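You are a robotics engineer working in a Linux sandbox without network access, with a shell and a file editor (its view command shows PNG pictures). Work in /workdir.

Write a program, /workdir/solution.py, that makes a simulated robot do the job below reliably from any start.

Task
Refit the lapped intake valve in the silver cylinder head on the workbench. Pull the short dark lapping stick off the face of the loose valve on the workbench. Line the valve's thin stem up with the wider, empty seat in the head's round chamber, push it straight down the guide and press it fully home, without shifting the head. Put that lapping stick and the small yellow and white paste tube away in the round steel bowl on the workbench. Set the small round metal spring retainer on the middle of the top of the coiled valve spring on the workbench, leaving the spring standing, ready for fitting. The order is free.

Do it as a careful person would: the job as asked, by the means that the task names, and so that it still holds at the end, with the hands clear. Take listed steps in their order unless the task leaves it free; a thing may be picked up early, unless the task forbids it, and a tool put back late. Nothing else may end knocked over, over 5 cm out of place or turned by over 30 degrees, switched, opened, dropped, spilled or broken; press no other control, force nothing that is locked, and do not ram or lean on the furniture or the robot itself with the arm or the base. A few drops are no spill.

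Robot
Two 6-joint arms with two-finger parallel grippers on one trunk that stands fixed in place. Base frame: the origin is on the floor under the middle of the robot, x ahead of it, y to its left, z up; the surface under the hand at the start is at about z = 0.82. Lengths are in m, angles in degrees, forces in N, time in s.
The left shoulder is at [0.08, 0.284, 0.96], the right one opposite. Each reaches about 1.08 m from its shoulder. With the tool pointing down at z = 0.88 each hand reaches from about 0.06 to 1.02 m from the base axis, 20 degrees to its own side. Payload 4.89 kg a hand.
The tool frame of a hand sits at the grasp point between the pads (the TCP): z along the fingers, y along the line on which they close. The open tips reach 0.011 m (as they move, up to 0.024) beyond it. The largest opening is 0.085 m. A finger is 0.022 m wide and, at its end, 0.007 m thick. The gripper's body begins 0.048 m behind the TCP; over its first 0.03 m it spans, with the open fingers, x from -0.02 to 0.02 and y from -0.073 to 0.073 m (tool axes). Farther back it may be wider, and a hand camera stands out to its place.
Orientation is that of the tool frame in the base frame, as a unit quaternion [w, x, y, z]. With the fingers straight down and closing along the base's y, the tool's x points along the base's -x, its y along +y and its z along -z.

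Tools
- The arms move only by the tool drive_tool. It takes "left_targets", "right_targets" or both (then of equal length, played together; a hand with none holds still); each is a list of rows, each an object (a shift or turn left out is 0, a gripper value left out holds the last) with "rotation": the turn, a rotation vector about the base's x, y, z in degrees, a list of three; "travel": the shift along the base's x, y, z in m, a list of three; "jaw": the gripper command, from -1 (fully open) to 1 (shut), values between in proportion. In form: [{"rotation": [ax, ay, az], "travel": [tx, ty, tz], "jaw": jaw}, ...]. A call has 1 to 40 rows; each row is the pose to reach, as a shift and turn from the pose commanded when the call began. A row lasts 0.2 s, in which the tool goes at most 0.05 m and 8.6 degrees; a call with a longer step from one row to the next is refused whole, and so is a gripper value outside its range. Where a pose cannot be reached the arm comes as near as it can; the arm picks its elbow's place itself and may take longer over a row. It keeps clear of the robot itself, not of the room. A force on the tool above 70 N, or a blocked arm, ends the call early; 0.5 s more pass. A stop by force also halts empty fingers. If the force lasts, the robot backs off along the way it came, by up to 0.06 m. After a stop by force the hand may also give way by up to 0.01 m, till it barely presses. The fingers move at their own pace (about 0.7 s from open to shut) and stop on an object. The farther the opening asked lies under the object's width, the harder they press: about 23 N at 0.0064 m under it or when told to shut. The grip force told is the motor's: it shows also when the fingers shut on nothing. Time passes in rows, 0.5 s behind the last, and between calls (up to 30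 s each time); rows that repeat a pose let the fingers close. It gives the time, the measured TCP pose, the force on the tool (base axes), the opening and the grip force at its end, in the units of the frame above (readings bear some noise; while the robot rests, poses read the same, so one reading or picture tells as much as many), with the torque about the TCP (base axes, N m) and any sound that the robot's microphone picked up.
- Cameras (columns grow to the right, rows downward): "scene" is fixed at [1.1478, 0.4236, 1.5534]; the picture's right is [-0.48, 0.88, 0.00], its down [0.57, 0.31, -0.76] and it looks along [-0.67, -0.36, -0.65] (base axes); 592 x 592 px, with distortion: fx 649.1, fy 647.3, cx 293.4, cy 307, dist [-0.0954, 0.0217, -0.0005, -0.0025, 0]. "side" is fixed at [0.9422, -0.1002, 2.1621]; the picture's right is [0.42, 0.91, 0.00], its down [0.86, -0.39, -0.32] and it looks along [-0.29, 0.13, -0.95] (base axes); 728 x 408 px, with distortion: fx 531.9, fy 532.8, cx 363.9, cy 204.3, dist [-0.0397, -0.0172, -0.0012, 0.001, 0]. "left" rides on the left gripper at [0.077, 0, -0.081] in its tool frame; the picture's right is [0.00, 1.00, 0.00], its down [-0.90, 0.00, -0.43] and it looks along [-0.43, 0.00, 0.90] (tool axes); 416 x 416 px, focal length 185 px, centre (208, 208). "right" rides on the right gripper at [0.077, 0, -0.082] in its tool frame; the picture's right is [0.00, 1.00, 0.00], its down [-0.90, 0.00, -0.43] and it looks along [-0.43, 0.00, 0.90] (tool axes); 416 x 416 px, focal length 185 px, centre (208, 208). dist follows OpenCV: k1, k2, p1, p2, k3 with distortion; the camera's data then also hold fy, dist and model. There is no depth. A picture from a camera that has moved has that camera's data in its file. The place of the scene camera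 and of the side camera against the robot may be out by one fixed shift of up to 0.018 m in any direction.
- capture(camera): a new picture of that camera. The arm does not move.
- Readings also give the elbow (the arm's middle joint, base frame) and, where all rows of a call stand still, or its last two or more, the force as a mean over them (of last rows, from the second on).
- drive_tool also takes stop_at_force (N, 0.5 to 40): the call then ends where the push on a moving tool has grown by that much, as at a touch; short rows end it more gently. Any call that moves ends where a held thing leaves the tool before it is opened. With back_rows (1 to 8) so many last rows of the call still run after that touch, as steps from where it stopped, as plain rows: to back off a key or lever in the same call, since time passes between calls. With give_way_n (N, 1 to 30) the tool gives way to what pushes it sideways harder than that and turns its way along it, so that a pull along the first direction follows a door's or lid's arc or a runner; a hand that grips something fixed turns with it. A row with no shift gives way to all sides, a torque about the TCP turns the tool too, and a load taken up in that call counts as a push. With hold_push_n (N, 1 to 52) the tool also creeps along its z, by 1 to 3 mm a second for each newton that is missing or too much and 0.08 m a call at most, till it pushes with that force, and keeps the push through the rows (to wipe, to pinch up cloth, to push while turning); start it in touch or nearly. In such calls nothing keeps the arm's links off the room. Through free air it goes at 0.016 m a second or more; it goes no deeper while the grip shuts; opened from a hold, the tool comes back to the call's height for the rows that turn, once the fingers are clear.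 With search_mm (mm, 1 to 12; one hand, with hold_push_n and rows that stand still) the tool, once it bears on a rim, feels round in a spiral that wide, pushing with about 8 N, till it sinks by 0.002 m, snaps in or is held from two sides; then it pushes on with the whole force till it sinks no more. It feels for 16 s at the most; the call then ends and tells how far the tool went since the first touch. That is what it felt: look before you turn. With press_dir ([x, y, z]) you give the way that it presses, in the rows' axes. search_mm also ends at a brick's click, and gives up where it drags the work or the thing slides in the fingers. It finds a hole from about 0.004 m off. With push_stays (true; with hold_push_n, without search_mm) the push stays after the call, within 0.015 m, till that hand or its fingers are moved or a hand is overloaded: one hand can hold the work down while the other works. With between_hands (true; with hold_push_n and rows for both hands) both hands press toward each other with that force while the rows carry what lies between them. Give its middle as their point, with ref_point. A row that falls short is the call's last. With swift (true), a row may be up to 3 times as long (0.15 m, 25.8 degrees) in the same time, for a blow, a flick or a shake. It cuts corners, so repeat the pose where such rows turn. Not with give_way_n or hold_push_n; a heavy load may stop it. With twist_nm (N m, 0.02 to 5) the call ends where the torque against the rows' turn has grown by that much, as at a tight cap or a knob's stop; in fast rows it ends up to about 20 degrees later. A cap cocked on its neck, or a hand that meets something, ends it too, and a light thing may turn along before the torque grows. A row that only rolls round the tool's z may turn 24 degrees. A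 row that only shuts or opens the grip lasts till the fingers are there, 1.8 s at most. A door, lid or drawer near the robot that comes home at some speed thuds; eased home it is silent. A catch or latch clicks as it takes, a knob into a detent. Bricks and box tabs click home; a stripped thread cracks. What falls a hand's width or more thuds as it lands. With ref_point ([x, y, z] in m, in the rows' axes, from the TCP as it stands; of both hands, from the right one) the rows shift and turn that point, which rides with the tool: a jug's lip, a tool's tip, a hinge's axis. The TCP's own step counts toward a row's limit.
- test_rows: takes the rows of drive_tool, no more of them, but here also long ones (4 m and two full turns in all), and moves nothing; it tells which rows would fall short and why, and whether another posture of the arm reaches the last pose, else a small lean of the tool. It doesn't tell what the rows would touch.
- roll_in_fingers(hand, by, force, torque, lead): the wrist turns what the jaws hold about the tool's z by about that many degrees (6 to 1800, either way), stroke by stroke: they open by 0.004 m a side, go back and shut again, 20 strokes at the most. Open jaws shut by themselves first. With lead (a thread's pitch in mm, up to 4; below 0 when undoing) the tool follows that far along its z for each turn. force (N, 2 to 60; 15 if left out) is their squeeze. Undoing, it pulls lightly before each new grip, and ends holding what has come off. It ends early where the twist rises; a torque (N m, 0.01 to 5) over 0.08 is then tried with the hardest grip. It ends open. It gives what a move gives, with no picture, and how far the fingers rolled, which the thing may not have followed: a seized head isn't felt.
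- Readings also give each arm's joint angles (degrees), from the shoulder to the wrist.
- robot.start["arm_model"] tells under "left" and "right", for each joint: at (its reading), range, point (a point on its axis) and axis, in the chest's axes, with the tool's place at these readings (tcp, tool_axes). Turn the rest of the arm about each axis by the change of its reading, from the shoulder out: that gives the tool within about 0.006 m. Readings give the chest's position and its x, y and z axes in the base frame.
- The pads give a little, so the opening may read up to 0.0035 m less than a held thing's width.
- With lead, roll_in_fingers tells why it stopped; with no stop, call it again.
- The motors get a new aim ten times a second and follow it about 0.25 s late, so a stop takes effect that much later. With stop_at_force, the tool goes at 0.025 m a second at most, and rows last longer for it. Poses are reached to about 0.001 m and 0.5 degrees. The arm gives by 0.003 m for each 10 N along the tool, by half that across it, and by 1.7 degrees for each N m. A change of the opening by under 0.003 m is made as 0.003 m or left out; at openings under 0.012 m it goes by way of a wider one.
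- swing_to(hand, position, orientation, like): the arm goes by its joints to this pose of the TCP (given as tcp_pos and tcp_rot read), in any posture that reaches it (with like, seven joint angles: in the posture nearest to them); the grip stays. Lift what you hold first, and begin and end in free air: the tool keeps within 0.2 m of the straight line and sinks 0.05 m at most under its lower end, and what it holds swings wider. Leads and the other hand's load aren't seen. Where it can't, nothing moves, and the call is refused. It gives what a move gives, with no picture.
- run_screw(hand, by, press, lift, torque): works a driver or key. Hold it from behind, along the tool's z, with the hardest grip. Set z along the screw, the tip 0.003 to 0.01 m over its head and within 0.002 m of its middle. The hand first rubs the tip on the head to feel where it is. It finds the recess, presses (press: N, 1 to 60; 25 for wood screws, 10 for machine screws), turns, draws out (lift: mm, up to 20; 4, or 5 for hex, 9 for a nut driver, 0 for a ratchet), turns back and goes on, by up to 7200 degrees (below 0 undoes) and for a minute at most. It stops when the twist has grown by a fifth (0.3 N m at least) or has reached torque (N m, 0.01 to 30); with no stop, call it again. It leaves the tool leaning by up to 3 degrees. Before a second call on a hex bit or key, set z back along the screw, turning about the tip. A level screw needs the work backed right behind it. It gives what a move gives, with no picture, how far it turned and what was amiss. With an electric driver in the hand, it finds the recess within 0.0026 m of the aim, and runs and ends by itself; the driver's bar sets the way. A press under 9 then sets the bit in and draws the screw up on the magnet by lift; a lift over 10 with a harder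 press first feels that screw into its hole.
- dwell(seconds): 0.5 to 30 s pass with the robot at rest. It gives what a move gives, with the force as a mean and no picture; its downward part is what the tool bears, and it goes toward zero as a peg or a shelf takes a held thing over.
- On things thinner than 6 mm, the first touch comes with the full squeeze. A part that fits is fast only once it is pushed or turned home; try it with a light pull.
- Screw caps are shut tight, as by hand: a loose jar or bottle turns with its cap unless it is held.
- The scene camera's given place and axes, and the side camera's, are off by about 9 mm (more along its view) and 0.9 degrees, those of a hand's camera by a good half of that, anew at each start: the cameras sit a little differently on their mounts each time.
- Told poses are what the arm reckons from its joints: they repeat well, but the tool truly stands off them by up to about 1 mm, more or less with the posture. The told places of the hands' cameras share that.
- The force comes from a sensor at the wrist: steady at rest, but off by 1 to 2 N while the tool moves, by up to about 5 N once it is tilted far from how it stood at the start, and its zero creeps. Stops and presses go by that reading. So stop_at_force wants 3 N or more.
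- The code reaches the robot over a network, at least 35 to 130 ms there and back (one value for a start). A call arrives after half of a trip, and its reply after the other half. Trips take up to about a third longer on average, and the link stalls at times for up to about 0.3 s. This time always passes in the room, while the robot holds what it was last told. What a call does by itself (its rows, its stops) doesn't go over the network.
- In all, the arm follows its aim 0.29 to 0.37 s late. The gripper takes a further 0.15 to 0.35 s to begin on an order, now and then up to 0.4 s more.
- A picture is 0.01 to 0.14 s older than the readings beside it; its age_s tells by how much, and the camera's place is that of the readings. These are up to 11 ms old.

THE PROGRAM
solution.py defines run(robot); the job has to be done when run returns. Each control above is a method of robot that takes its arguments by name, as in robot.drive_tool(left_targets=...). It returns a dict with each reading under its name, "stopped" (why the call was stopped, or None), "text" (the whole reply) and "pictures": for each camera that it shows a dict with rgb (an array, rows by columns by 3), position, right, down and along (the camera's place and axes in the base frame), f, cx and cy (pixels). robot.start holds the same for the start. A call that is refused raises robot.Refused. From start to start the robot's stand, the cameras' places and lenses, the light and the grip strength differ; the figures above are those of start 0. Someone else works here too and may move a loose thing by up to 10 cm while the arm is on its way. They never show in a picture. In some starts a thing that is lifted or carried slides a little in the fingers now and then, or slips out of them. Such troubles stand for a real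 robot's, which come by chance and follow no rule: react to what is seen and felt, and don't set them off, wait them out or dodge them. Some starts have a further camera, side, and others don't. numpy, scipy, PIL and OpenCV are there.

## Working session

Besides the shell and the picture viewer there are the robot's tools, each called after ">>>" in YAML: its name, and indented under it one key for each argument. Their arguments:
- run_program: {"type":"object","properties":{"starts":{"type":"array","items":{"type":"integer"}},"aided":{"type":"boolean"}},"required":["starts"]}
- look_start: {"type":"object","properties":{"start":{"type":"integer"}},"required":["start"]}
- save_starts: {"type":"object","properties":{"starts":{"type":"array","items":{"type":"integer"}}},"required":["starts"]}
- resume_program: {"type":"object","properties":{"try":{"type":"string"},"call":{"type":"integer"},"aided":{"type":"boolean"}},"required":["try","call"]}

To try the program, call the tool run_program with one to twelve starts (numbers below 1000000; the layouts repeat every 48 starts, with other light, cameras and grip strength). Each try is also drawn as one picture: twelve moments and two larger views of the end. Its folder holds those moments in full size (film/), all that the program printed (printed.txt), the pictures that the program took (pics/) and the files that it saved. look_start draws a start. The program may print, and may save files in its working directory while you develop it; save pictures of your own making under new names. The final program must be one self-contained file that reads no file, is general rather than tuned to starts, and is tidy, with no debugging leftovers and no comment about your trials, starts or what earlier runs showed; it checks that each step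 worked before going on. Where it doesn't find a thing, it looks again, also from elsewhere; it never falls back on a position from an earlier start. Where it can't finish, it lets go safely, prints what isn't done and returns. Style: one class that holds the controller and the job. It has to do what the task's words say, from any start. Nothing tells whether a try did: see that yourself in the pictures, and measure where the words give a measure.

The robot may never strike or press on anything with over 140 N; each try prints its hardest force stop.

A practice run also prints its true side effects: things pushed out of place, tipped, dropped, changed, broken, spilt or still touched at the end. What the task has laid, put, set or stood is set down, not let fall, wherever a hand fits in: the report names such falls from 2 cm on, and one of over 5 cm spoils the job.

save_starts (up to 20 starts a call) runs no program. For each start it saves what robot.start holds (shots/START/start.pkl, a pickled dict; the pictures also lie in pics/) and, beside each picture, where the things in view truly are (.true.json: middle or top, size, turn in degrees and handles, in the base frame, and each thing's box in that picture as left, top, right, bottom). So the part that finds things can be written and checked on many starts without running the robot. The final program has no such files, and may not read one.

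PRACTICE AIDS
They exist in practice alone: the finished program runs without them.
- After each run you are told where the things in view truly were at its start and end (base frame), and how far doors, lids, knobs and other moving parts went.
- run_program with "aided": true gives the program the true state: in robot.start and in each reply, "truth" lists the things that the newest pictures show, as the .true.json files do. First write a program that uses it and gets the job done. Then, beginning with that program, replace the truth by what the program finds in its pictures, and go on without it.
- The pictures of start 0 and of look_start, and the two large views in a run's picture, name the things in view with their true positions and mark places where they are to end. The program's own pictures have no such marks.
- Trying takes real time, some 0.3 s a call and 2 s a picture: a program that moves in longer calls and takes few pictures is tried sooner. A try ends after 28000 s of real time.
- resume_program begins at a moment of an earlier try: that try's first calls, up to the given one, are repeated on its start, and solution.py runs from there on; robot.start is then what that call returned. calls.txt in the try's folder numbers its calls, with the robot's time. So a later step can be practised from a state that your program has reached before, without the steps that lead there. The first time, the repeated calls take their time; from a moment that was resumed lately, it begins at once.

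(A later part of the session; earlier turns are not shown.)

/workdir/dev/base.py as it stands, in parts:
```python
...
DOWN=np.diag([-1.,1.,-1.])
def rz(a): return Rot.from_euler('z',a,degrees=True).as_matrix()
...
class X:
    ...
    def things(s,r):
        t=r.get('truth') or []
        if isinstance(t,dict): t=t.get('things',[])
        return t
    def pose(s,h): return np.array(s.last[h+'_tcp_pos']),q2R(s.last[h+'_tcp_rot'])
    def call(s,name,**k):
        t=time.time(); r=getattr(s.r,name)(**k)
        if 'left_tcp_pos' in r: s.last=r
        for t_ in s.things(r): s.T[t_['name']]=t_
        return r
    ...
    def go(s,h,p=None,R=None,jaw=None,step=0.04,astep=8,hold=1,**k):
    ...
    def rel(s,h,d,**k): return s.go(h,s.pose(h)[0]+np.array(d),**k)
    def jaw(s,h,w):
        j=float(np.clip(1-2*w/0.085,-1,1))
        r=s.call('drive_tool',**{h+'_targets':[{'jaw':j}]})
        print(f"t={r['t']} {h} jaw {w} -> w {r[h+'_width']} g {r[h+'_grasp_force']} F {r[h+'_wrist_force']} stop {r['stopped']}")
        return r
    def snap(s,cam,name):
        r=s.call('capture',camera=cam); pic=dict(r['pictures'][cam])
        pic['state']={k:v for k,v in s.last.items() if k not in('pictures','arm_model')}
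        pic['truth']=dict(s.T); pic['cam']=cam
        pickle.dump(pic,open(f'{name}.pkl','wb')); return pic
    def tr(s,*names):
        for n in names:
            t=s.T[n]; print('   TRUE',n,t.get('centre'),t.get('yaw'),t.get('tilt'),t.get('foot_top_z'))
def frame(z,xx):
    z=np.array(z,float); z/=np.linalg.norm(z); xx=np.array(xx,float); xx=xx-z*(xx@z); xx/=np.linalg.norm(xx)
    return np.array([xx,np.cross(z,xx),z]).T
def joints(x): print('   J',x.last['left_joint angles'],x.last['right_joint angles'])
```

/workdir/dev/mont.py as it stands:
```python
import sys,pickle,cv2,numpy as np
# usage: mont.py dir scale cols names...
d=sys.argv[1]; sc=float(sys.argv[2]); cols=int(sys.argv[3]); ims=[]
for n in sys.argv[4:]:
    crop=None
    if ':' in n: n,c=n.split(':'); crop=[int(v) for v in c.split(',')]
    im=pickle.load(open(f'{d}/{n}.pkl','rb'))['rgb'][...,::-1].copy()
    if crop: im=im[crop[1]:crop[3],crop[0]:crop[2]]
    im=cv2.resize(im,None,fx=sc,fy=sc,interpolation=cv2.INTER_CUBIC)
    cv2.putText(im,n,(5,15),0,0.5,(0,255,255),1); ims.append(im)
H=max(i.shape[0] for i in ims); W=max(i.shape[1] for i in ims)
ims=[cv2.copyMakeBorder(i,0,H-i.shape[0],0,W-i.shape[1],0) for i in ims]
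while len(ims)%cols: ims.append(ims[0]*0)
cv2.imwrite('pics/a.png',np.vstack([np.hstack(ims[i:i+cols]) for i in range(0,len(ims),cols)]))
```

View /workdir/pics/a.png

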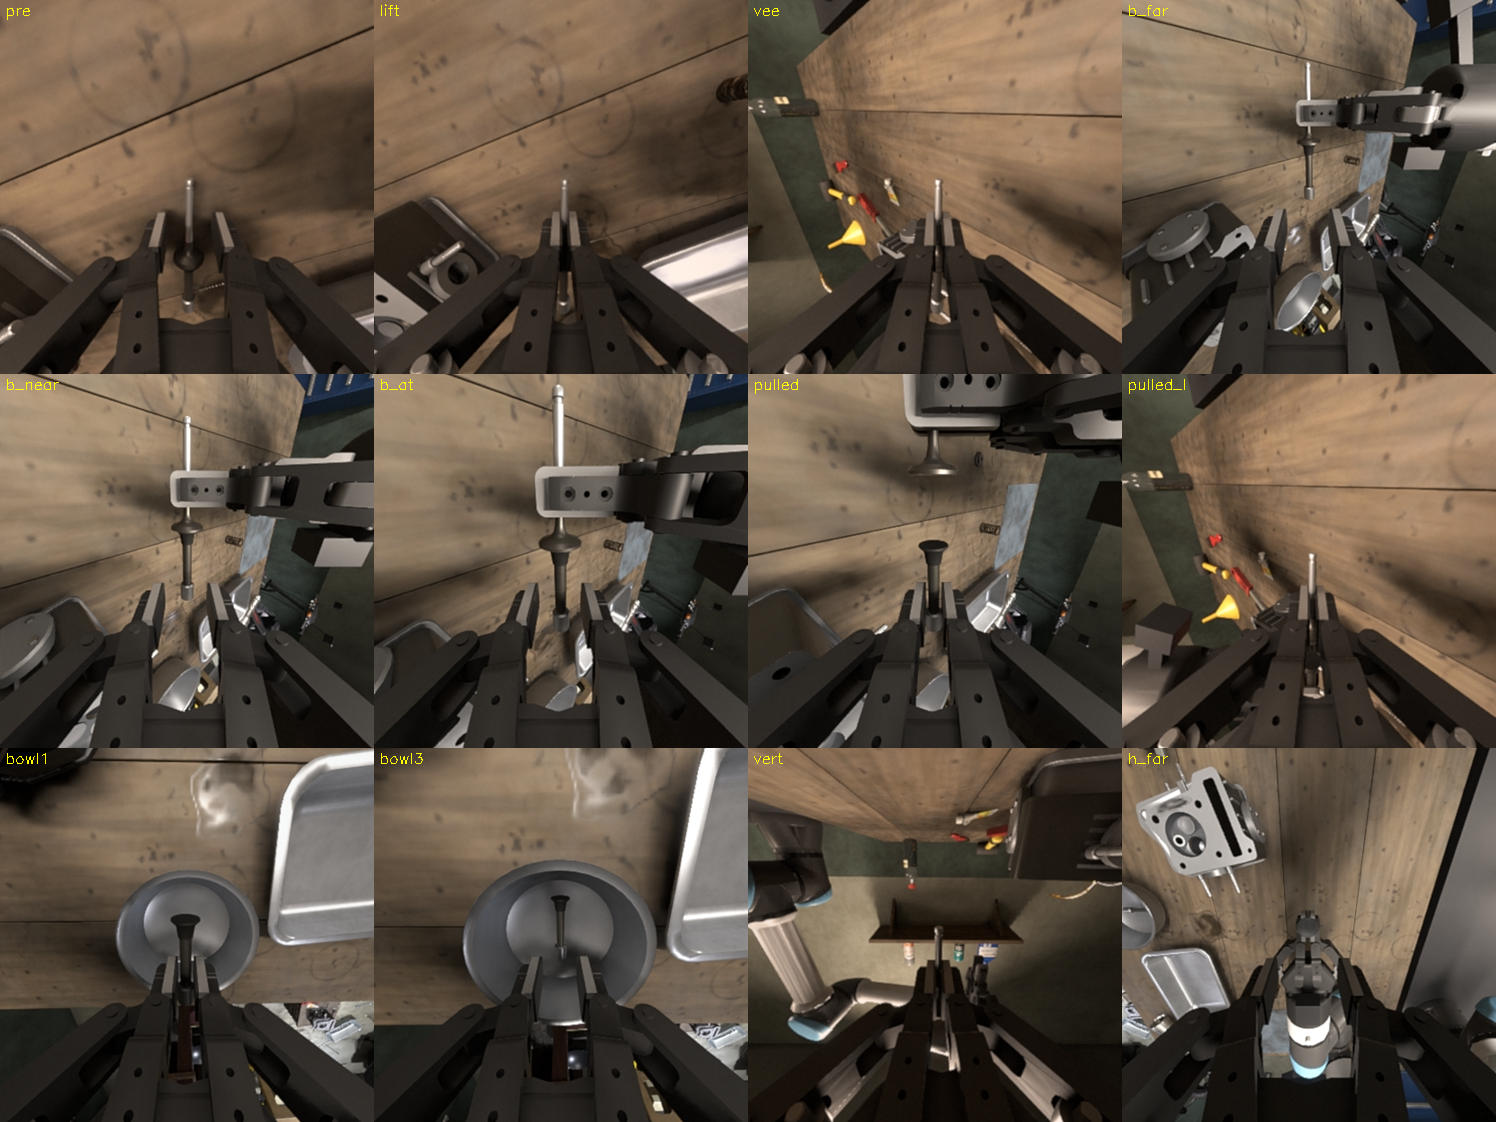

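View /workdir/runs/005_start0/film.png

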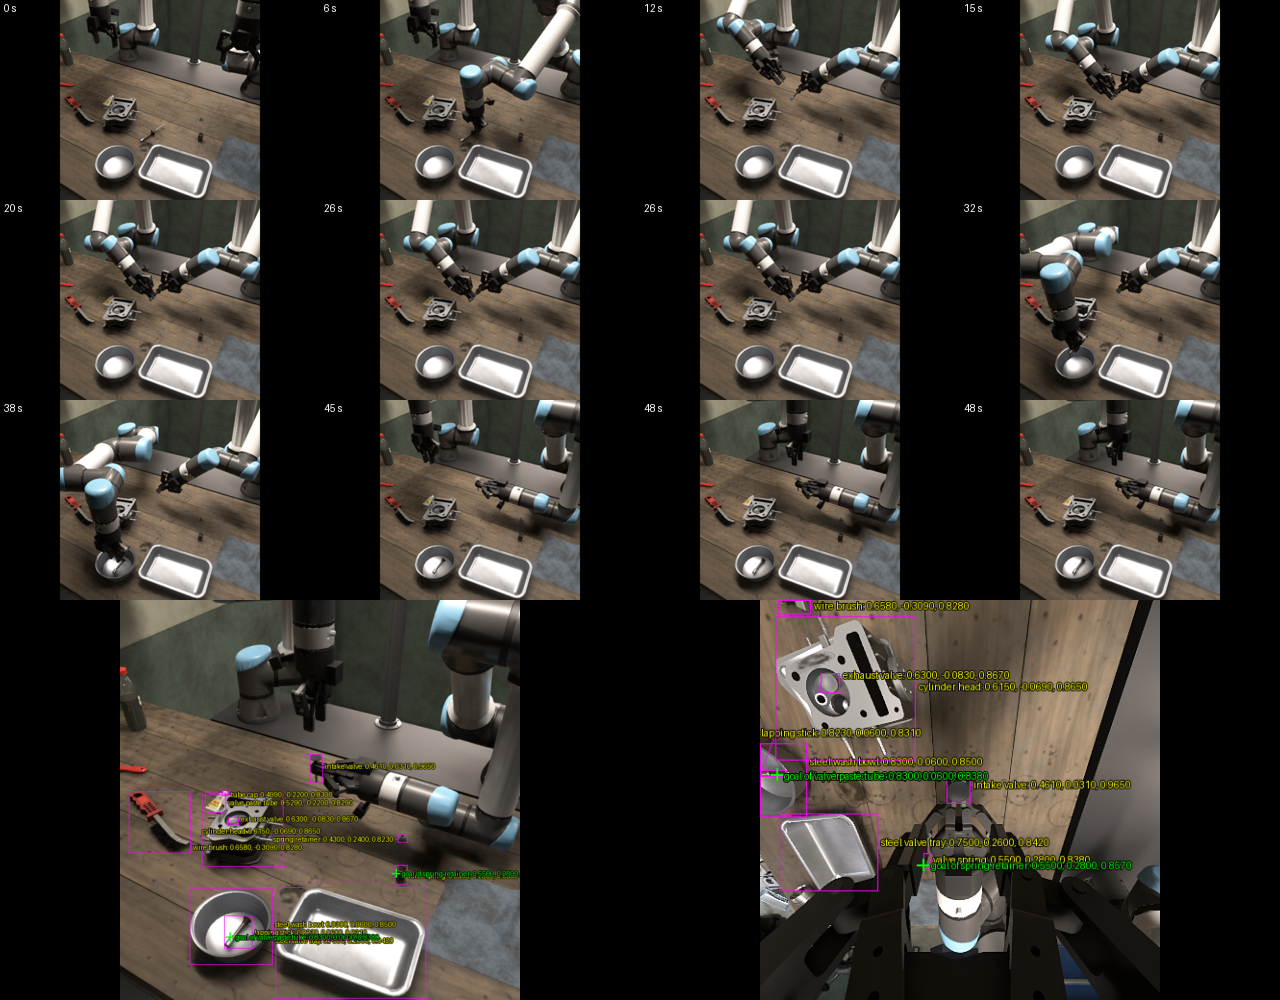

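```bash
cd /workdir; python3 - <<'E'
s=open('dev/base.py').read()
s=s.replace("""        for t_ in s.things(r)""","""        ex=[l for l in r['text'].split('\\n') if not l.startswith(('t:','left_','right_','chest','taken','left joints','right joints'))]
        if ex: print('   TEXT',ex)
        for t_ in s.things(r)""")
open('dev/base.py','w').write(s)
E
cat > dev/e3.py <<'E'
def run(robot):
    x=X(robot)
    x.rel('right',[0,0,0.12]); x.go('right',[0.55,-0.15,1.1],DOWN)
    M=np.array([0.46,0.03,0.93]); a=np.array([0,-1,1.])/2**.5
    RA=frame([0,-1,-1],-a)
    x.go('left',M-a*0.028-RA[:,2]*0.014,RA); x.snap('left','roll'); x.tr('intake valve'); joints(x)
    RB=frame(-a,-RA[:,2])
    face=np.array(x.T['intake valve']['centre'])+a*0.034
    x.go('right',face+a*0.10,RB,jaw=0.1); x.snap('right','h_far'); joints(x)
    x.go('right',face+a*0.05,RB); x.snap('right','h_near')
    x.go('right',face+a*0.0185,RB,step=0.01); x.snap('right','h_at'); x.snap('scene','sc2')
    x.jaw('right',0); print(x.last['left_wrist_force']); x.snap('left','h_l')
    x.jaw('left',0.03); x.snap('left','h_l2'); x.tr('intake valve')
    x.rel('left',-RA[:,2]*0.06); x.snap('left','h_l3'); x.snap('right','h_r'); x.tr('intake valve')
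    x.rel('left',[0,0.1,0.1])
    RV=rz(-90)@DOWN
    x.go('right',[0.46,0.03,1.03],RV); x.snap('right','v_r'); x.snap('left','v_l'); x.tr('intake valve'); joints(x)
    G=np.array([0.624,-0.058,0.877])
    x.go('right',G+[0,0,0.14],RV); x.snap('right','i_1'); x.snap('left','i_l');x.tr('intake valve')
    off=np.array(x.T['intake valve']['centre'])-x.pose('right')[0]; print(off)
    x.go('right',G+[0,0,0.034+0.005]-off,RV); x.snap('right','i_2'); x.tr('intake valve')
    for i in range(16):
        r=x.rel('right',[0,0,-0.003],stop_at_force=6,hold=0)
        if r['stopped']: break
    x.snap('right','i_3'); x.tr('intake valve')
E
cat dev/base.py dev/e3.py > solution.py
```

```text
(no output)
```

>>> resume_program:
  try: "005_start0"
  call: 35
  aided: true

```text
start 0: the program ran to its end; ended at 76 s after 41 calls; force stops 0; side effects: bench head is still touched; bench intake valve is still touched; picture: runs/006_start0/film.png
truly, at the start (base frame, m): intake valve middle [0.585, 0.1, 0.835], turned -136.0 degrees; intake valve guide top [0.624, -0.058, 0.834], turned 15.0 degrees; lapping stick middle [0.648, 0.076, 0.829], turned -136.0 degrees; steel wash bowl middle [0.83, 0.06, 0.85], turned -90.0 degrees; valve paste tube middle [0.529, -0.22, 0.829], turned 10.0 degrees; spring retainer middle [0.43, 0.24, 0.823], turned -90.0 degrees; valve spring middle [0.55, 0.28, 0.838], turned -90.0 degrees; exhaust valve middle [0.63, -0.083, 0.867], turned 15.0 degrees; cylinder head middle [0.615, -0.069, 0.865], turned 15.0 degrees; tube cap middle [0.499, -0.22, 0.83], turned 10.0 degrees; wire brush middle [0.658, -0.309, 0.828], turned -110.0 degrees; cotton rag middle [0.578, 0.476, 0.821], its own corners [[0.47, 0.583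, 0.822], [0.471, 0.367, 0.822], [0.689, 0.368, 0.821], [0.685, 0.588, 0.822]], 98% lying open; steel valve tray middle [0.75, 0.26, 0.842], turned -84.0 degrees
truly, at the end (base frame, m): intake valve middle [0.623, -0.058, 0.881], turned -102.0 degrees; intake valve guide top [0.624, -0.058, 0.834], turned 15.0 degrees; lapping stick middle [0.823, 0.06, 0.831], turned -89.0 degrees; steel wash bowl middle [0.83, 0.06, 0.85], turned -90.0 degrees; valve paste tube middle [0.529, -0.22, 0.829], turned 10.0 degrees; spring retainer middle [0.43, 0.24, 0.823], turned -90.0 degrees; valve spring middle [0.55, 0.28, 0.838], turned -90.0 degrees; exhaust valve middle [0.63, -0.083, 0.867], turned 15.0 degrees; cylinder head middle [0.615, -0.069, 0.865], turned 15.0 degrees; tube cap middle [0.499, -0.22, 0.83], turned 10.0 degrees; wire brush middle [0.658, -0.309, 0.828], turned -110.0 degrees; steel valve tray middle [0.75, 0.26, 0.842], turned -84.0 degrees; oil can middle [0.87, -0.35, 0.913], turned 70.0 degrees; cotton rag middle [0.578, 0.476, 0.821], its own corners [[0.47, 0.583, 0.822], [0.471, 0.367, 0.822], [0.689, 0.368, 0.821], [0.685, 0.588, 0.822]], 98% lying open
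RUE intake valve [0.46, 0.031, 0.976] -102.0 1 [0.942, 1.011]
   J [-12.9, -12.5, 0.0, 120.4, 95.4, 46.3, -107.7] [35.3, 14.5, 0.0, 90.3, 105.0, 89.6, 125.2]
t=61.8 right at [ 0.6239 -0.0578  1.0168] err [-0.1  0.2 -0.2] [0.2 0.  0.1] F [-0.1, 0.2, -0.5] w 0.0243 g 22.9 stop None
   TRUE intake valve [0.624, -0.057, 0.963] -102.0 0 [0.929, 0.997]
[ 1.00e-04  8.00e-04 -5.38e-02]
t=63.2 right at [ 0.6234 -0.0589  0.9705] err [-0.5 -0.1  0.7] [-0.3 -0.2  0.2] F [0.3, -0.3, -0.1] w 0.0243 g 22.6 stop None
   TRUE intake valve [0.623, -0.059, 0.917] -102.0 0 [0.883, 0.951]
t=64.2 right at [ 0.6235 -0.0591  0.9671] err [ 0.1 -0.2 -0.4] [0. 0. 0.] F [0.4, 0.1, 0.0] w 0.0243 g 22.5 stop None
t=65.1 right at [ 0.6235 -0.0589  0.9655] err [0.  0.2 1.4] [0. 0. 0.] F [0.1, -0.2, 3.5] w 0.0243 g 23.3 stop None
t=66.0 right at [ 0.624  -0.0588  0.9652] err [0.5 0.1 2.7] [0. 0. 0.] F [0.5, -0.1, 8.1] w 0.0243 g 22.6 stop None
t=66.9 right at [ 0.6237 -0.0587  0.9578] err [-0.3  0.1 -4.4] [0. 0. 0.] F [1.6, 0.6, -0.6] w 0.0243 g 22.4 stop None
t=67.9 right at [ 0.624  -0.0586  0.9552] err [0.3 0.1 0.4] [0. 0. 0.] F [1.0, 0.0, 0.4] w 0.0243 g 23.0 stop None
t=68.8 right at [ 0.6241 -0.0587  0.9517] err [ 0.1 -0.1 -0.5] [0. 0. 0.] F [0.3, -0.1, 0.0] w 0.0243 g 22.7 stop None
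t=69.7 right at [ 0.6239 -0.0589  0.949 ] err [-0.2 -0.2  0.3] [0. 0. 0.] F [0.7, 0.6, 0.3] w 0.0243 g 22.7 stop None
t=70.6 right at [ 0.6242 -0.0589  0.946 ] err [0.3 0.  0. ] [0. 0. 0.] F [0.5, 0.0, 0.2] w 0.0243 g 22.7 stop None
t=71.6 right at [ 0.6243 -0.0589  0.943 ] err [0.1 0.  0. ] [0. 0. 0.] F [0.5, -0.2, 0.0] w 0.0243 g 22.5 stop None
t=72.5 right at [ 0.6238 -0.0591  0.9401] err [-0.5 -0.2  0.1] [0. 0. 0.] F [1.6, 0.4, -0.1] w 0.0243 g 22.7 stop None
t=73.4 right at [ 0.6242 -0.059   0.937 ] err [ 0.4  0.1 -0.1] [0. 0. 0.] F [0.5, 0.1, 0.2] w 0.0243 g 23.2 stop None
t=74.3 right at [ 0.624  -0.0582  0.9342] err [-0.2  0.8  0.2] [0. 0. 0.] F [1.6, -0.1, 0.5] w 0.0243 g 23.2 stop None
   TEXT ["stopped in row 1 (right hand): the force on the tool changed by as much as was asked; the commanded pose now lies on the row's line, as far along as the tool got"]
t=75.6 right at [ 0.6239 -0.0585  0.9341] err [-0.1 -0.3  2.9] [0. 0. 0.] F [0.6, 0.1, 0.8] w 0.0243 g 22.3 stop stopped in row 1 (right hand): the force on the tool changed by as much as was asked; the commanded pose now lies on the row's line, as far along as the tool got
   TRUE intake valve [0.623, -0.058, 0.881] -102.0 1 [0.846, 0.915]
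```

```bash
cd /workdir; ls runs; cut -c1-260 runs/006*/printed.txt
```

```text
004_start0
005_start0
006_start0
   TEXT ['right hand out of reach, approached as far as the arm can: row 2 (row 2: joint 3 at its end (1 is at the shoulder); short by 0.02 m and 0.0 degrees)']
t=38.2 right at [0.8287 0.0597 0.9078] err [ -0.8  -0.5 -60.6] [0. 0. 0.] F [0.1, 0.2, -0.5] w 0.0248 g 0.0 stop None
t=41.3 right at [ 0.5499 -0.1505  1.1   ] err [-0.1 -0.5  0. ] [ 0.2 -0.1  0. ] F [0.6, 0.3, -0.3] w 0.0248 g 0.2 stop None
t=44.6 left at [0.4601 0.0598 0.9203] err [0.1 0.1 0.2] [-0.2 -0.   0.1] F [-2.1, 1.0, -0.1] w 0.0049 g 20.2 stop None
   TRUE intake valve [0.46, 0.054, 0.906] -108.0 45 [0.871, 0.941]
   J [7.6, 9.7, 0.0, 130.6, 148.0, 45.4, -79.1] [14.9, 7.1, 0.0, 88.7, 95.9, 89.9, 14.9]
t=48.2 right at [ 0.4595 -0.0405  1.0006] err [-0.5  0.3 -0.2] [-0.1  0.2 -0. ] F [0.5, 1.3, -0.5] w 0.0389 g 0.1 stop None
   J [7.6, 9.7, 0.0, 130.6, 148.0, 45.4, -79.1] [10.3, 2.0, 0.0, 123.9, 135.8, 46.0, 104.3]
t=49.6 right at [ 0.4596 -0.0049  0.9654] err [-0.4  0.5  0. ] [ 0.1 -0.3  0.2] F [0.3, 0.9, 0.0] w 0.0389 g 0.0 stop None
t=51.4 right at [0.4606 0.0164 0.9435] err [ 0.6 -0.5  0.4] [ 0.  -0.2 -0.3] F [0.2, 0.7, -0.4] w 0.0389 g 0.0 stop None
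t=52.8 right jaw 0 -> w 0.0243 g 23.3 F [-1.2, 0.8, -0.3] stop None
[-0.5, 1.7, 0.1]
t=54.4 left jaw 0.03 -> w 0.03 g 0.1 F [-1.9, 1.1, 0.5] stop None
   TRUE intake valve [0.46, 0.054, 0.906] -108.0 45 [0.871, 0.941]
t=55.8 left at [0.4598 0.1025 0.9625] err [-0.4  0.3 -0.2] [0. 0. 0.] F [-1.0, 0.6, 0.2] w 0.03 g 0.1 stop None
   TRUE intake valve [0.46, 0.055, 0.906] -108.0 45 [0.871, 0.941]
t=57.6 left at [0.4594 0.2021 1.0622] err [-0.4 -0.4 -0.3] [0. 0. 0.] F [-1.0, 1.0, 0.0] w 0.03 g 0.0 stop None
t=59.8 right at [0.4605 0.0296 1.0299] err [ 0.5 -0.4 -0.1] [0.5 0.  0.2] F [0.2, 0.0, -0.6] w 0.0243 g 22.8 stop None
   TRUE intake valve [0.46, 0.031, 0.976] -102.0 1 [0.942, 1.011]
   J [-12.9, -12.5, 0.0, 120.4, 95.4, 46.3, -107.7] [35.3, 14.5, 0.0, 90.3, 105.0, 89.6, 125.2]
t=61.8 right at [ 0.6239 -0.0578  1.0168] err [-0.1  0.2 -0.2] [0.2 0.  0.1] F [-0.1, 0.2, -0.5] w 0.0243 g 22.9 stop None
   TRUE intake valve [0.624, -0.057, 0.963] -102.0 0 [0.929, 0.997]
[ 1.00e-04  8.00e-04 -5.38e-02]
t=63.2 right at [ 0.6234 -0.0589  0.9705] err [-0.5 -0.1  0.7] [-0.3 -0.2  0.2] F [0.3, -0.3, -0.1] w 0.0243 g 22.6 stop None
   TRUE intake valve [0.623, -0.059, 0.917] -102.0 0 [0.883, 0.951]
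t=64.2 right at [ 0.6235 -0.0591  0.9671] err [ 0.1 -0.2 -0.4] [0. 0. 0.] F [0.4, 0.1, 0.0] w 0.0243 g 22.5 stop None
t=65.1 right at [ 0.6235 -0.0589  0.9655] err [0.  0.2 1.4] [0. 0. 0.] F [0.1, -0.2, 3.5] w 0.0243 g 23.3 stop None
t=66.0 right at [ 0.624  -0.0588  0.9652] err [0.5 0.1 2.7] [0. 0. 0.] F [0.5, -0.1, 8.1] w 0.0243 g 22.6 stop None
t=66.9 right at [ 0.6237 -0.0587  0.9578] err [-0.3  0.1 -4.4] [0. 0. 0.] F [1.6, 0.6, -0.6] w 0.0243 g 22.4 stop None
t=67.9 right at [ 0.624  -0.0586  0.9552] err [0.3 0.1 0.4] [0. 0. 0.] F [1.0, 0.0, 0.4] w 0.0243 g 23.0 stop None
t=68.8 right at [ 0.6241 -0.0587  0.9517] err [ 0.1 -0.1 -0.5] [0. 0. 0.] F [0.3, -0.1, 0.0] w 0.0243 g 22.7 stop None
t=69.7 right at [ 0.6239 -0.0589  0.949 ] err [-0.2 -0.2  0.3] [0. 0. 0.] F [0.7, 0.6, 0.3] w 0.0243 g 22.7 stop None
t=70.6 right at [ 0.6242 -0.0589  0.946 ] err [0.3 0.  0. ] [0. 0. 0.] F [0.5, 0.0, 0.2] w 0.0243 g 22.7 stop None
t=71.6 right at [ 0.6243 -0.0589  0.943 ] err [0.1 0.  0. ] [0. 0. 0.] F [0.5, -0.2, 0.0] w 0.0243 g 22.5 stop None
t=72.5 right at [ 0.6238 -0.0591  0.9401] err [-0.5 -0.2  0.1] [0. 0. 0.] F [1.6, 0.4, -0.1] w 0.0243 g 22.7 stop None
t=73.4 right at [ 0.6242 -0.059   0.937 ] err [ 0.4  0.1 -0.1] [0. 0. 0.] F [0.5, 0.1, 0.2] w 0.0243 g 23.2 stop None
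t=74.3 right at [ 0.624  -0.0582  0.9342] err [-0.2  0.8  0.2] [0. 0. 0.] F [1.6, -0.1, 0.5] w 0.0243 g 23.2 stop None
   TEXT ["stopped in row 1 (right hand): the force on the tool changed by as much as was asked; the commanded pose now lies on the row's line, as far along as the tool got"]
t=75.6 right at [ 0.6239 -0.0585  0.9341] err [-0.1 -0.3  2.9] [0. 0. 0.] F [0.6, 0.1, 0.8] w 0.0243 g 22.3 stop stopped in row 1 (right hand): the force on the tool changed by as much as was asked; the commanded pose now lies on the row's line, as far along a
   TRUE intake valve [0.623, -0.058, 0.881] -102.0 1 [0.846, 0.915]
```

```bash
cd /workdir; tail -5 runs/006_start0/calls.txt; python3 dev/mont.py runs/006_start0 0.9 4 h_far h_near h_at h_l2 h_l3 h_r v_r v_l i_1 i_l i_2 i_3
cat > dev/e4.py <<'E'
def run(robot):
    x=X(robot)
    x.rel('right',[0,0,0.001]); x.jaw('right',0.034); x.snap('right','rel'); x.tr('intake valve')
    x.rel('right',[0,0,0.03]); x.snap('right','rel2'); x.tr('intake valve')
    RV=rz(15)@DOWN
    G=np.array([0.624,-0.058,0.902])
    x.go('right',G+[0.077,0,0.06],DOWN); x.snap('right','look1')
    x.go('right',G+[0,0,0.05],RV,jaw=1); x.snap('right','p0')
    x.go('right',G+[0,0,0.036],RV)
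    for i in range(22):
        r=x.rel('right',[0,0,-0.0015],hold=1)
        if i%3==2: x.snap('right','p1'); x.tr('intake valve')
        if r['right_wrist_force'][2]>40: break
    x.rel('right',[0,0,0.03]); x.snap('right','p2'); x.tr('intake valve','cylinder head')
    x.go('right',G+[0.077,0,0.06],DOWN,jaw=-1); x.snap('right','look2')
    x.go('right',[0.53,-0.22,0.97],DOWN,jaw=-0.2)
    x.go('right',[0.52,-0.22,0.846],DOWN); x.snap('right','t0')
    for w in (0.036,0.032,0.028,0.024,0.02): x.jaw('right',w)
    x.snap('right','t1')
    x.rel('right',[0,0,0.03]); x.snap('right','t2'); x.tr('valve paste tube')
    x.rel('right',[0,0,-0.03],stop_at_force=3); x.jaw('right',0.05); x.rel('right',[0,0,0.1]); x.snap('right','t3'); x.tr('valve paste tube')
    x.go('left',[0.43,0.24,0.9],DOWN,jaw=0.2)
    x.go('left',[0.43,0.24,0.85],DOWN)
    for i in range(10):
        r=x.rel('left',[0,0,-0.001])
        if r['left_wrist_force'][2]>3: break
    x.rel('left',[0,0,0.002]); x.jaw('left',0); x.snap('left','r0')
    x.rel('left',[0,0,0.06]); x.snap('left','r1'); x.tr('spring retainer')
    x.go('left',[0.55,0.28,0.90],DOWN); x.snap('left','r2'); x.tr('spring retainer')
    x.go('left',[0.55,0.28,0.886],DOWN); x.snap('left','r3')
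    for i in range(10):
        r=x.rel('left',[0,0,-0.001])
        if r['left_wrist_force'][2]>2: break
    x.jaw('left',0.03); x.rel('left',[0,0,0.03]); x.snap('left','r4'); x.tr('spring retainer','valve spring')
    x.rel('left',[0.077,0,-0.02]); x.snap('left','r5')
E
cat dev/base.py dev/e4.py > solution.py
```

```text
72 72.5 s drive_tool
73 73.4 s drive_tool
74 74.3 s drive_tool
75 75.6 s drive_tool
76 75.7 s capture
```

View /workdir/pics/a.png

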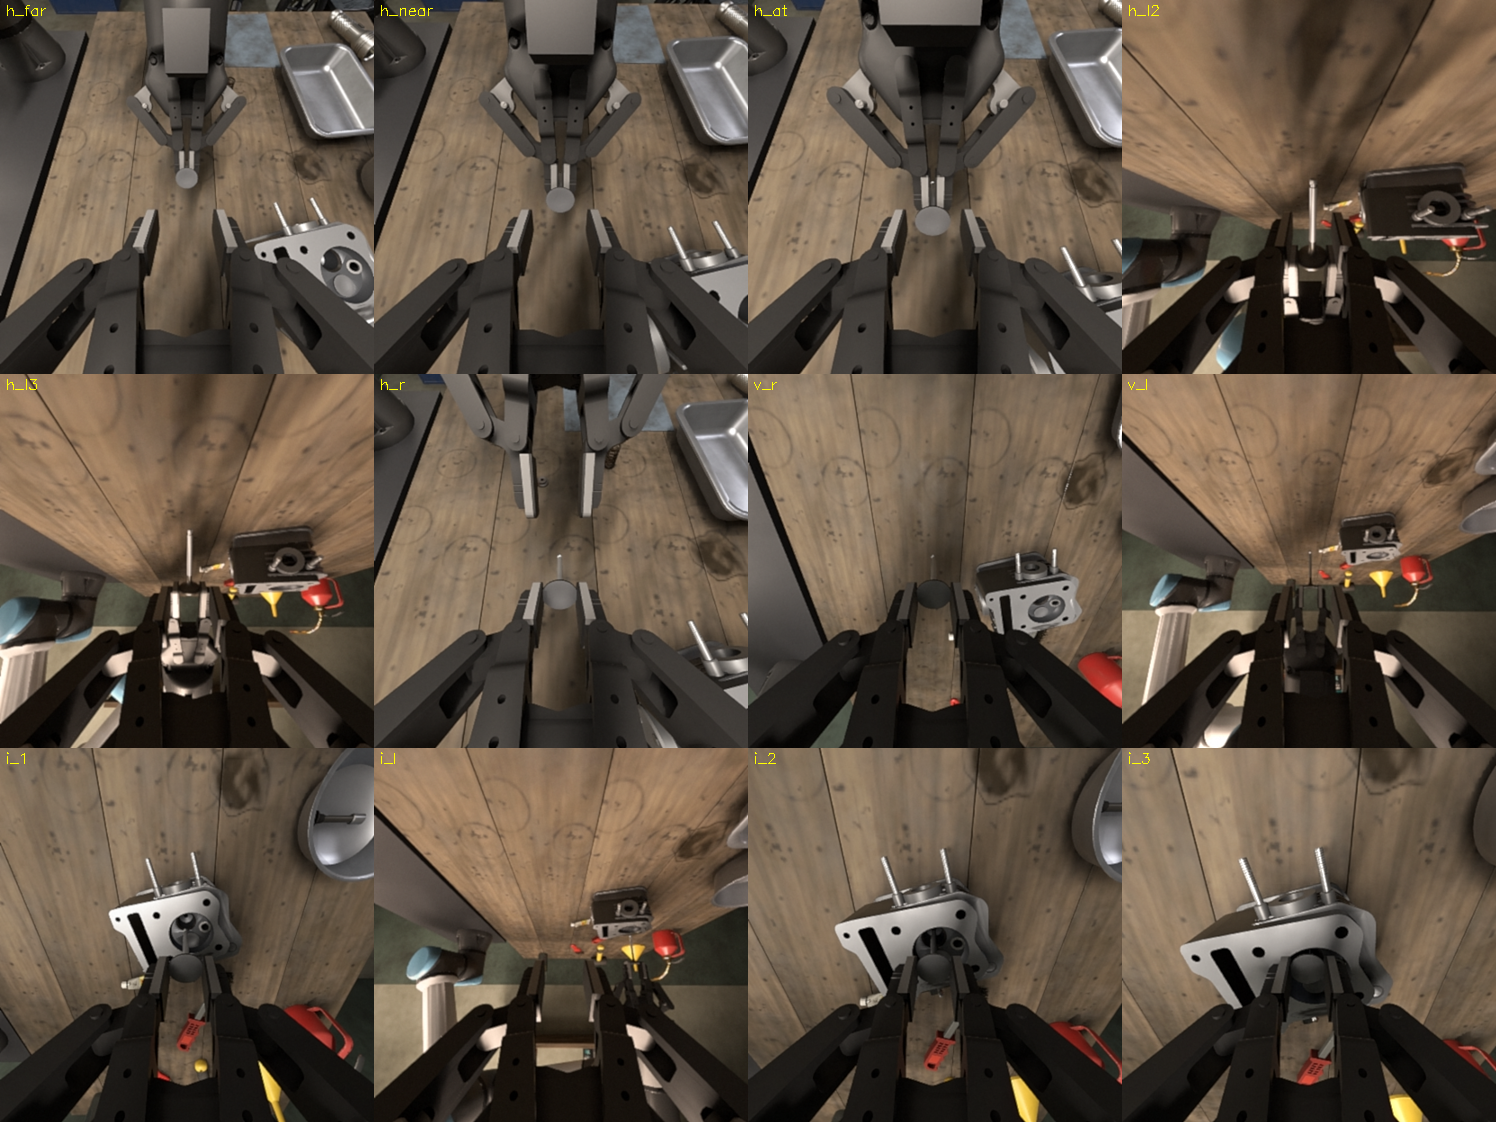

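>>> resume_program:
  try: "006_start0"
  call: 76
  aided: true

```text
start 0: the program ran to its end; ended at 163 s after 89 calls; force stops 0; side effects: none; picture: runs/007_start0/film.png
truly, at the start (base frame, m): intake valve middle [0.585, 0.1, 0.835], turned -136.0 degrees; intake valve guide top [0.624, -0.058, 0.834], turned 15.0 degrees; lapping stick middle [0.648, 0.076, 0.829], turned -136.0 degrees; steel wash bowl middle [0.83, 0.06, 0.85], turned -90.0 degrees; valve paste tube middle [0.529, -0.22, 0.829], turned 10.0 degrees; spring retainer middle [0.43, 0.24, 0.823], turned -90.0 degrees; valve spring middle [0.55, 0.28, 0.838], turned -90.0 degrees; exhaust valve middle [0.63, -0.083, 0.867], turned 15.0 degrees; cylinder head middle [0.615, -0.069, 0.865], turned 15.0 degrees; tube cap middle [0.499, -0.22, 0.83], turned 10.0 degrees; wire brush middle [0.658, -0.309, 0.828], turned -110.0 degrees; cotton rag middle [0.578, 0.476, 0.821], its own corners [[0.47, 0.583, 0.822], [0.471, 0.367, 0.822], [0.689, 0.368, 0.821], [0.685, 0.588, 0.822]], 98% lying open; steel valve tray middle [0.75, 0.26, 0.842], turned -84.0 degrees
truly, at the end (base frame, m): intake valve middle [0.624, -0.058, 0.867], turned -101.0 degrees; lapping stick middle [0.823, 0.06, 0.831], turned -89.0 degrees; steel wash bowl middle [0.83, 0.06, 0.85], turned -90.0 degrees; valve paste tube middle [0.529, -0.22, 0.829], turned 10.0 degrees; spring retainer middle [0.549, 0.28, 0.859], turned -90.0 degrees; valve spring middle [0.55, 0.28, 0.838], turned -90.0 degrees; tube cap middle [0.499, -0.22, 0.83], turned 10.0 degrees; steel valve tray middle [0.75, 0.26, 0.842], turned -84.0 degrees; exhaust valve middle [0.63, -0.083, 0.867], turned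 15.0 degrees; cylinder head middle [0.615, -0.068, 0.865], turned 15.0 degrees; wire brush middle [0.658, -0.309, 0.828], turned -110.0 degrees; cotton rag middle [0.578, 0.476, 0.821], its own corners [[0.47, 0.583, 0.822], [0.471, 0.367, 0.822], [0.689, 0.368, 0.821], [0.685, 0.588, 0.822]], 98% lying open; torch middle [0.88, 0.47, 0.842], turned -75.0 degrees; oil can middle [0.87, -0.35, 0.913], turned 70.0 degrees; paint brush middle [0.55, -0.58, 0.827], turned -70.0 degrees
, 0.0, 0.4] w 0.034 g 0.0 stop None
t=139.8 left at [0.4304 0.2399 0.8459] err [-0.1  0.   0. ] [0. 0. 0.] F [-0.8, 0.5, 0.1] w 0.034 g 0.1 stop None
t=140.9 left at [0.4304 0.2399 0.8449] err [0. 0. 0.] [0. 0. 0.] F [-0.4, 0.4, -0.3] w 0.034 g 0.0 stop None
t=142.0 left at [0.4302 0.24   0.8437] err [-0.2  0.1 -0.2] [0. 0. 0.] F [0.0, 0.9, 0.1] w 0.034 g 0.0 stop None
t=143.2 left at [0.4302 0.24   0.8434] err [0.  0.  0.7] [0. 0. 0.] F [-0.5, 0.6, 2.2] w 0.034 g 0.0 stop None
t=144.3 left at [0.4302 0.2401 0.8433] err [0.  0.1 0.9] [0. 0. 0.] F [-0.6, 0.5, 3.1] w 0.034 g 0.1 stop None
t=145.4 left at [0.4302 0.24   0.8434] err [ 0.  -0.1 -1.9] [0. 0. 0.] F [-0.3, 0.1, 0.6] w 0.034 g 0.0 stop None
t=146.9 left jaw 0 -> w 0.0192 g 22.5 F [-1.2, 1.7, 3.2] stop None
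t=148.3 left at [0.4303 0.2402 0.9042] err [-0.1 -0.1 -0.3] [0. 0. 0.] F [-1.0, 0.2, 0.0] w 0.0192 g 22.5 stop None
   TRUE spring retainer [0.43, 0.24, 0.883] -90.0 0 [0.88, 0.887]
t=150.1 left at [0.5503 0.28   0.8995] err [ 0.3  0.  -0.5] [0.1 0.  0. ] F [-1.2, 0.9, -0.2] w 0.0192 g 22.8 stop None
   TRUE spring retainer [0.55, 0.28, 0.879] -90.0 0 [0.875, 0.882]
t=151.2 left at [0.55   0.2795 0.8865] err [ 0.  -0.5  0.5] [0.1 0.  0. ] F [-1.1, 0.9, 1.0] w 0.0192 g 22.9 stop None
t=152.4 left at [0.5501 0.2795 0.8854] err [ 0.1  0.  -0.1] [0. 0. 0.] F [-0.5, 0.9, 0.7] w 0.0192 g 22.3 stop None
t=153.5 left at [0.5499 0.2796 0.8843] err [-0.2  0.1 -0.1] [0. 0. 0.] F [-0.4, 1.3, 0.6] w 0.0192 g 22.8 stop None
t=154.7 left at [0.55   0.2797 0.8832] err [ 0.1  0.1 -0.1] [0. 0. 0.] F [-0.5, 0.7, 0.2] w 0.0192 g 23.1 stop None
t=155.8 left at [0.5499 0.2796 0.882 ] err [-0.1 -0.1 -0.2] [0. 0. 0.] F [-0.9, 1.0, 0.6] w 0.0192 g 22.9 stop None
t=156.9 left at [0.5499 0.2796 0.8814] err [0.  0.  0.4] [0. 0. 0.] F [-0.4, 0.8, 0.6] w 0.0192 g 22.7 stop None
t=158.0 left at [0.5499 0.2797 0.8806] err [0.  0.1 0.2] [0. 0. 0.] F [-0.3, 0.2, 1.0] w 0.0192 g 22.3 stop None
t=159.2 left at [0.5499 0.2796 0.8805] err [ 0.  -0.1  0.9] [0. 0. 0.] F [-0.7, 0.9, 2.6] w 0.0192 g 23.1 stop None
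t=160.5 left jaw 0.03 -> w 0.0297 g 0.0 F [-0.4, 0.3, 0.2] stop None
t=161.6 left at [0.5497 0.2801 0.9095] err [-0.1  0.7  0.1] [0. 0. 0.] F [-0.5, 0.2, -0.3] w 0.0297 g 0.1 stop None
   TRUE spring retainer [0.549, 0.28, 0.859] -90.0 0 [0.856, 0.863]
   TRUE valve spring [0.55, 0.28, 0.838] -90.0 0 [0.82, 0.856]
t=163.0 left at [0.6266 0.2796 0.8891] err [-0.1 -0.5 -0.4] [0. 0. 0.] F [-1.0, 0.9, 0.1] w 0.0297 g 0.0 stop None
```

```bash
cd /workdir; cut -c1-200 runs/007*/printed.txt | sed 's/err \[[^]]*\] \[[^]]*\]//'; python3 dev/mont.py runs/007_start0 0.9 4 rel2 look1 p2 look2 t0 t1 r0 r1 r2 r3 r4 r5
```

```text
t=76.8 right at [ 0.624  -0.0584  0.9351]  F [0.6, 0.2, -0.2] w 0.0243 g 22.8 stop None
t=78.1 right jaw 0.034 -> w 0.0343 g 0.2 F [0.1, -0.1, 0.0] stop None
   TRUE intake valve [0.624, -0.058, 0.867] -101.0 1 [0.833, 0.902]
t=79.3 right at [ 0.6238 -0.0588  0.9651]  F [0.2, 0.0, -0.2] w 0.0343 g 0.0 stop None
   TRUE intake valve [0.624, -0.058, 0.867] -101.0 1 [0.833, 0.902]
t=82.7 right at [ 0.7008 -0.0581  0.9617]  F [0.0, 0.0, -0.1] w 0.0343 g 0.1 stop None
t=84.0 right at [ 0.6239 -0.0576  0.9519]  F [0.3, 0.3, -0.3] w 0.0 g 18.3 stop None
t=85.2 right at [ 0.624  -0.0582  0.9381]  F [0.0, 0.3, -0.2] w 0.0 g 18.5 stop None
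t=86.3 right at [ 0.624  -0.0583  0.9371]  F [-0.1, 0.1, 0.1] w 0.0 g 18.8 stop None
t=87.5 right at [ 0.6241 -0.0585  0.9352]  F [-0.2, 0.0, -0.1] w 0.0 g 18.4 stop None
t=88.6 right at [ 0.624  -0.0583  0.9341]  F [0.0, 0.3, 0.4] w 0.0 g 18.3 stop None
   TRUE intake valve [0.624, -0.058, 0.867] -101.0 1 [0.833, 0.902]
t=89.8 right at [ 0.6241 -0.0585  0.9319]  F [-0.1, 0.0, 0.2] w 0.0 g 18.7 stop None
t=91.1 right at [ 0.6241 -0.0583  0.9311]  F [-0.1, -0.1, 0.3] w 0.0 g 18.2 stop None
t=92.2 right at [ 0.6241 -0.0584  0.929 ]  F [-0.2, -0.1, 0.1] w 0.0 g 18.5 stop None
   TRUE intake valve [0.624, -0.058, 0.867] -101.0 1 [0.833, 0.902]
t=93.4 right at [ 0.6242 -0.0584  0.928 ]  F [0.1, -0.3, 0.4] w 0.0 g 18.9 stop None
t=94.5 right at [ 0.6241 -0.0585  0.926 ]  F [0.0, 0.2, 0.2] w 0.0 g 18.7 stop None
t=95.6 right at [ 0.6239 -0.0585  0.9252]  F [-0.1, 0.1, 1.3] w 0.0 g 18.7 stop None
   TRUE intake valve [0.624, -0.058, 0.867] -101.0 0 [0.833, 0.901]
t=96.8 right at [ 0.6239 -0.0585  0.9252]  F [-0.5, -0.4, 5.0] w 0.0 g 13.5 stop None
t=97.9 right at [ 0.6239 -0.0585  0.9251]  F [-0.9, -0.5, 6.7] w 0.0 g 13.5 stop None
t=99.1 right at [ 0.6239 -0.0585  0.9251]  F [-1.6, -1.0, 11.2] w 0.0 g 12.5 stop None
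   TRUE intake valve [0.624, -0.058, 0.867] -101.0 0 [0.833, 0.901]
t=100.5 right at [ 0.6239 -0.0585  0.9251]  F [-2.2, -1.4, 13.0] w 0.0 g 13.2 stop None
t=101.6 right at [ 0.6239 -0.0585  0.9251]  F [-2.8, -1.8, 17.5] w 0.0 g 13.0 stop None
t=102.7 right at [ 0.6239 -0.0585  0.9251]  F [-3.4, -2.0, 19.4] w 0.0 g 13.3 stop None
   TRUE intake valve [0.624, -0.058, 0.867] -101.0 0 [0.833, 0.901]
t=104.0 right at [ 0.6239 -0.0585  0.9251]  F [-4.3, -2.4, 23.8] w 0.0 g 13.1 stop None
t=105.1 right at [ 0.6239 -0.0585  0.9251]  F [-4.6, -2.7, 25.7] w 0.0 g 13.8 stop None
t=106.2 right at [ 0.6239 -0.0585  0.9251]  F [-5.4, -3.0, 29.7] w 0.0 g 13.4 stop None
   TRUE intake valve [0.624, -0.058, 0.867] -101.0 0 [0.833, 0.901]
t=107.4 right at [ 0.6239 -0.0585  0.9251]  F [-5.9, -3.4, 32.2] w 0.0 g 13.0 stop None
t=108.5 right at [ 0.6239 -0.0585  0.925 ]  F [-6.8, -3.9, 36.4] w 0.0 g 13.1 stop None
t=109.6 right at [ 0.6239 -0.0585  0.925 ]  F [-7.3, -4.0, 38.3] w 0.0 g 13.2 stop None
   TRUE intake valve [0.624, -0.058, 0.867] -101.0 0 [0.833, 0.901]
t=110.8 right at [ 0.6239 -0.0585  0.925 ]  F [-8.0, -4.5, 42.5] w 0.0 g 13.5 stop None
t=111.9 right at [ 0.6241 -0.0583  0.9349]  F [0.0, -0.1, -0.7] w 0.0 g 18.2 stop None
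   TRUE intake valve [0.624, -0.058, 0.867] -101.0 0 [0.833, 0.901]
   TRUE cylinder head [0.615, -0.068, 0.865] 15.0 0 [0.82, 0.91]
t=113.5 right at [ 0.7012 -0.0579  0.9625]  F [-0.4, 0.0, -0.1] w 0.0853 g 0.1 stop None
t=115.7 right at [ 0.5298 -0.2201  0.9698]  F [0.2, 0.2, -0.2] w 0.0513 g 0.1 stop None
t=117.4 right at [ 0.5202 -0.2195  0.8461]  F [0.1, -0.4, 0.0] w 0.0513 g 0.0 stop None
t=119.0 right jaw 0.036 -> w 0.0365 g 0.0 F [0.1, -0.3, -0.1] stop None
t=120.3 right jaw 0.032 -> w 0.0324 g 0.0 F [-0.1, -0.3, 0.0] stop None
t=121.5 right jaw 0.028 -> w 0.0289 g 0.8 F [-0.1, 0.1, 0.0] stop None
t=122.6 right jaw 0.024 -> w 0.0289 g 16.1 F [0.2, -0.2, 0.1] stop None
t=124.2 right jaw 0.02 -> w 0.0289 g 22.4 F [-0.1, -0.1, 0.0] stop None
t=125.4 right at [ 0.5199 -0.2198  0.8757]  F [0.3, -0.6, -0.6] w 0.0289 g 22.1 stop None
   TRUE valve paste tube [0.529, -0.22, 0.858] 11.0 87 [0.847, 0.869]
t=127.6 right at [ 0.5198 -0.2197  0.8466]  F [0.4, 0.0, 0.0] w 0.0289 g 22.0 stop None
t=128.9 right jaw 0.05 -> w 0.0497 g 0.1 F [0.3, -0.3, 0.5] stop None
t=130.4 right at [ 0.5198 -0.2197  0.9463]  F [0.2, -0.1, -0.4] w 0.0497 g 0.2 stop None
   TRUE valve paste tube [0.529, -0.22, 0.829] 10.0 87 [0.818, 0.84]
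t=134.0 left at [0.4298 0.2399 0.9003]  F [-0.4, 0.0, 0.7] w 0.034 g 0.0 stop None
t=135.3 left at [0.4304 0.2399 0.85  ]  F [-0.2, 0.3, 0.2] w 0.034 g 0.1 stop None
t=136.4 left at [0.4303 0.24   0.8488]  F [-0.8, 0.9, -0.1] w 0.034 g 0.1 stop None
t=137.5 left at [0.4305 0.24   0.8479]  F [-0.8, 0.8, 0.9] w 0.034 g 0.0 stop None
t=138.7 left at [0.4305 0.2399 0.8469]  F [-1.0, 0.0, 0.4] w 0.034 g 0.0 stop None
t=139.8 left at [0.4304 0.2399 0.8459]  F [-0.8, 0.5, 0.1] w 0.034 g 0.1 stop None
t=140.9 left at [0.4304 0.2399 0.8449]  F [-0.4, 0.4, -0.3] w 0.034 g 0.0 stop None
t=142.0 left at [0.4302 0.24   0.8437]  F [0.0, 0.9, 0.1] w 0.034 g 0.0 stop None
t=143.2 left at [0.4302 0.24   0.8434]  F [-0.5, 0.6, 2.2] w 0.034 g 0.0 stop None
t=144.3 left at [0.4302 0.2401 0.8433]  F [-0.6, 0.5, 3.1] w 0.034 g 0.1 stop None
t=145.4 left at [0.4302 0.24   0.8434]  F [-0.3, 0.1, 0.6] w 0.034 g 0.0 stop None
t=146.9 left jaw 0 -> w 0.0192 g 22.5 F [-1.2, 1.7, 3.2] stop None
t=148.3 left at [0.4303 0.2402 0.9042]  F [-1.0, 0.2, 0.0] w 0.0192 g 22.5 stop None
   TRUE spring retainer [0.43, 0.24, 0.883] -90.0 0 [0.88, 0.887]
t=150.1 left at [0.5503 0.28   0.8995]  F [-1.2, 0.9, -0.2] w 0.0192 g 22.8 stop None
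   TRUE spring retainer [0.55, 0.28, 0.879] -90.0 0 [0.875, 0.882]
t=151.2 left at [0.55   0.2795 0.8865]  F [-1.1, 0.9, 1.0] w 0.0192 g 22.9 stop None
t=152.4 left at [0.5501 0.2795 0.8854]  F [-0.5, 0.9, 0.7] w 0.0192 g 22.3 stop None
t=153.5 left at [0.5499 0.2796 0.8843]  F [-0.4, 1.3, 0.6] w 0.0192 g 22.8 stop None
t=154.7 left at [0.55   0.2797 0.8832]  F [-0.5, 0.7, 0.2] w 0.0192 g 23.1 stop None
t=155.8 left at [0.5499 0.2796 0.882 ]  F [-0.9, 1.0, 0.6] w 0.0192 g 22.9 stop None
t=156.9 left at [0.5499 0.2796 0.8814]  F [-0.4, 0.8, 0.6] w 0.0192 g 22.7 stop None
t=158.0 left at [0.5499 0.2797 0.8806]  F [-0.3, 0.2, 1.0] w 0.0192 g 22.3 stop None
t=159.2 left at [0.5499 0.2796 0.8805]  F [-0.7, 0.9, 2.6] w 0.0192 g 23.1 stop None
t=160.5 left jaw 0.03 -> w 0.0297 g 0.0 F [-0.4, 0.3, 0.2] stop None
t=161.6 left at [0.5497 0.2801 0.9095]  F [-0.5, 0.2, -0.3] w 0.0297 g 0.1 stop None
   TRUE spring retainer [0.549, 0.28, 0.859] -90.0 0 [0.856, 0.863]
   TRUE valve spring [0.55, 0.28, 0.838] -90.0 0 [0.82, 0.856]
t=163.0 left at [0.6266 0.2796 0.8891]  F [-1.0, 0.9, 0.1] w 0.0297 g 0.0 stop None
```

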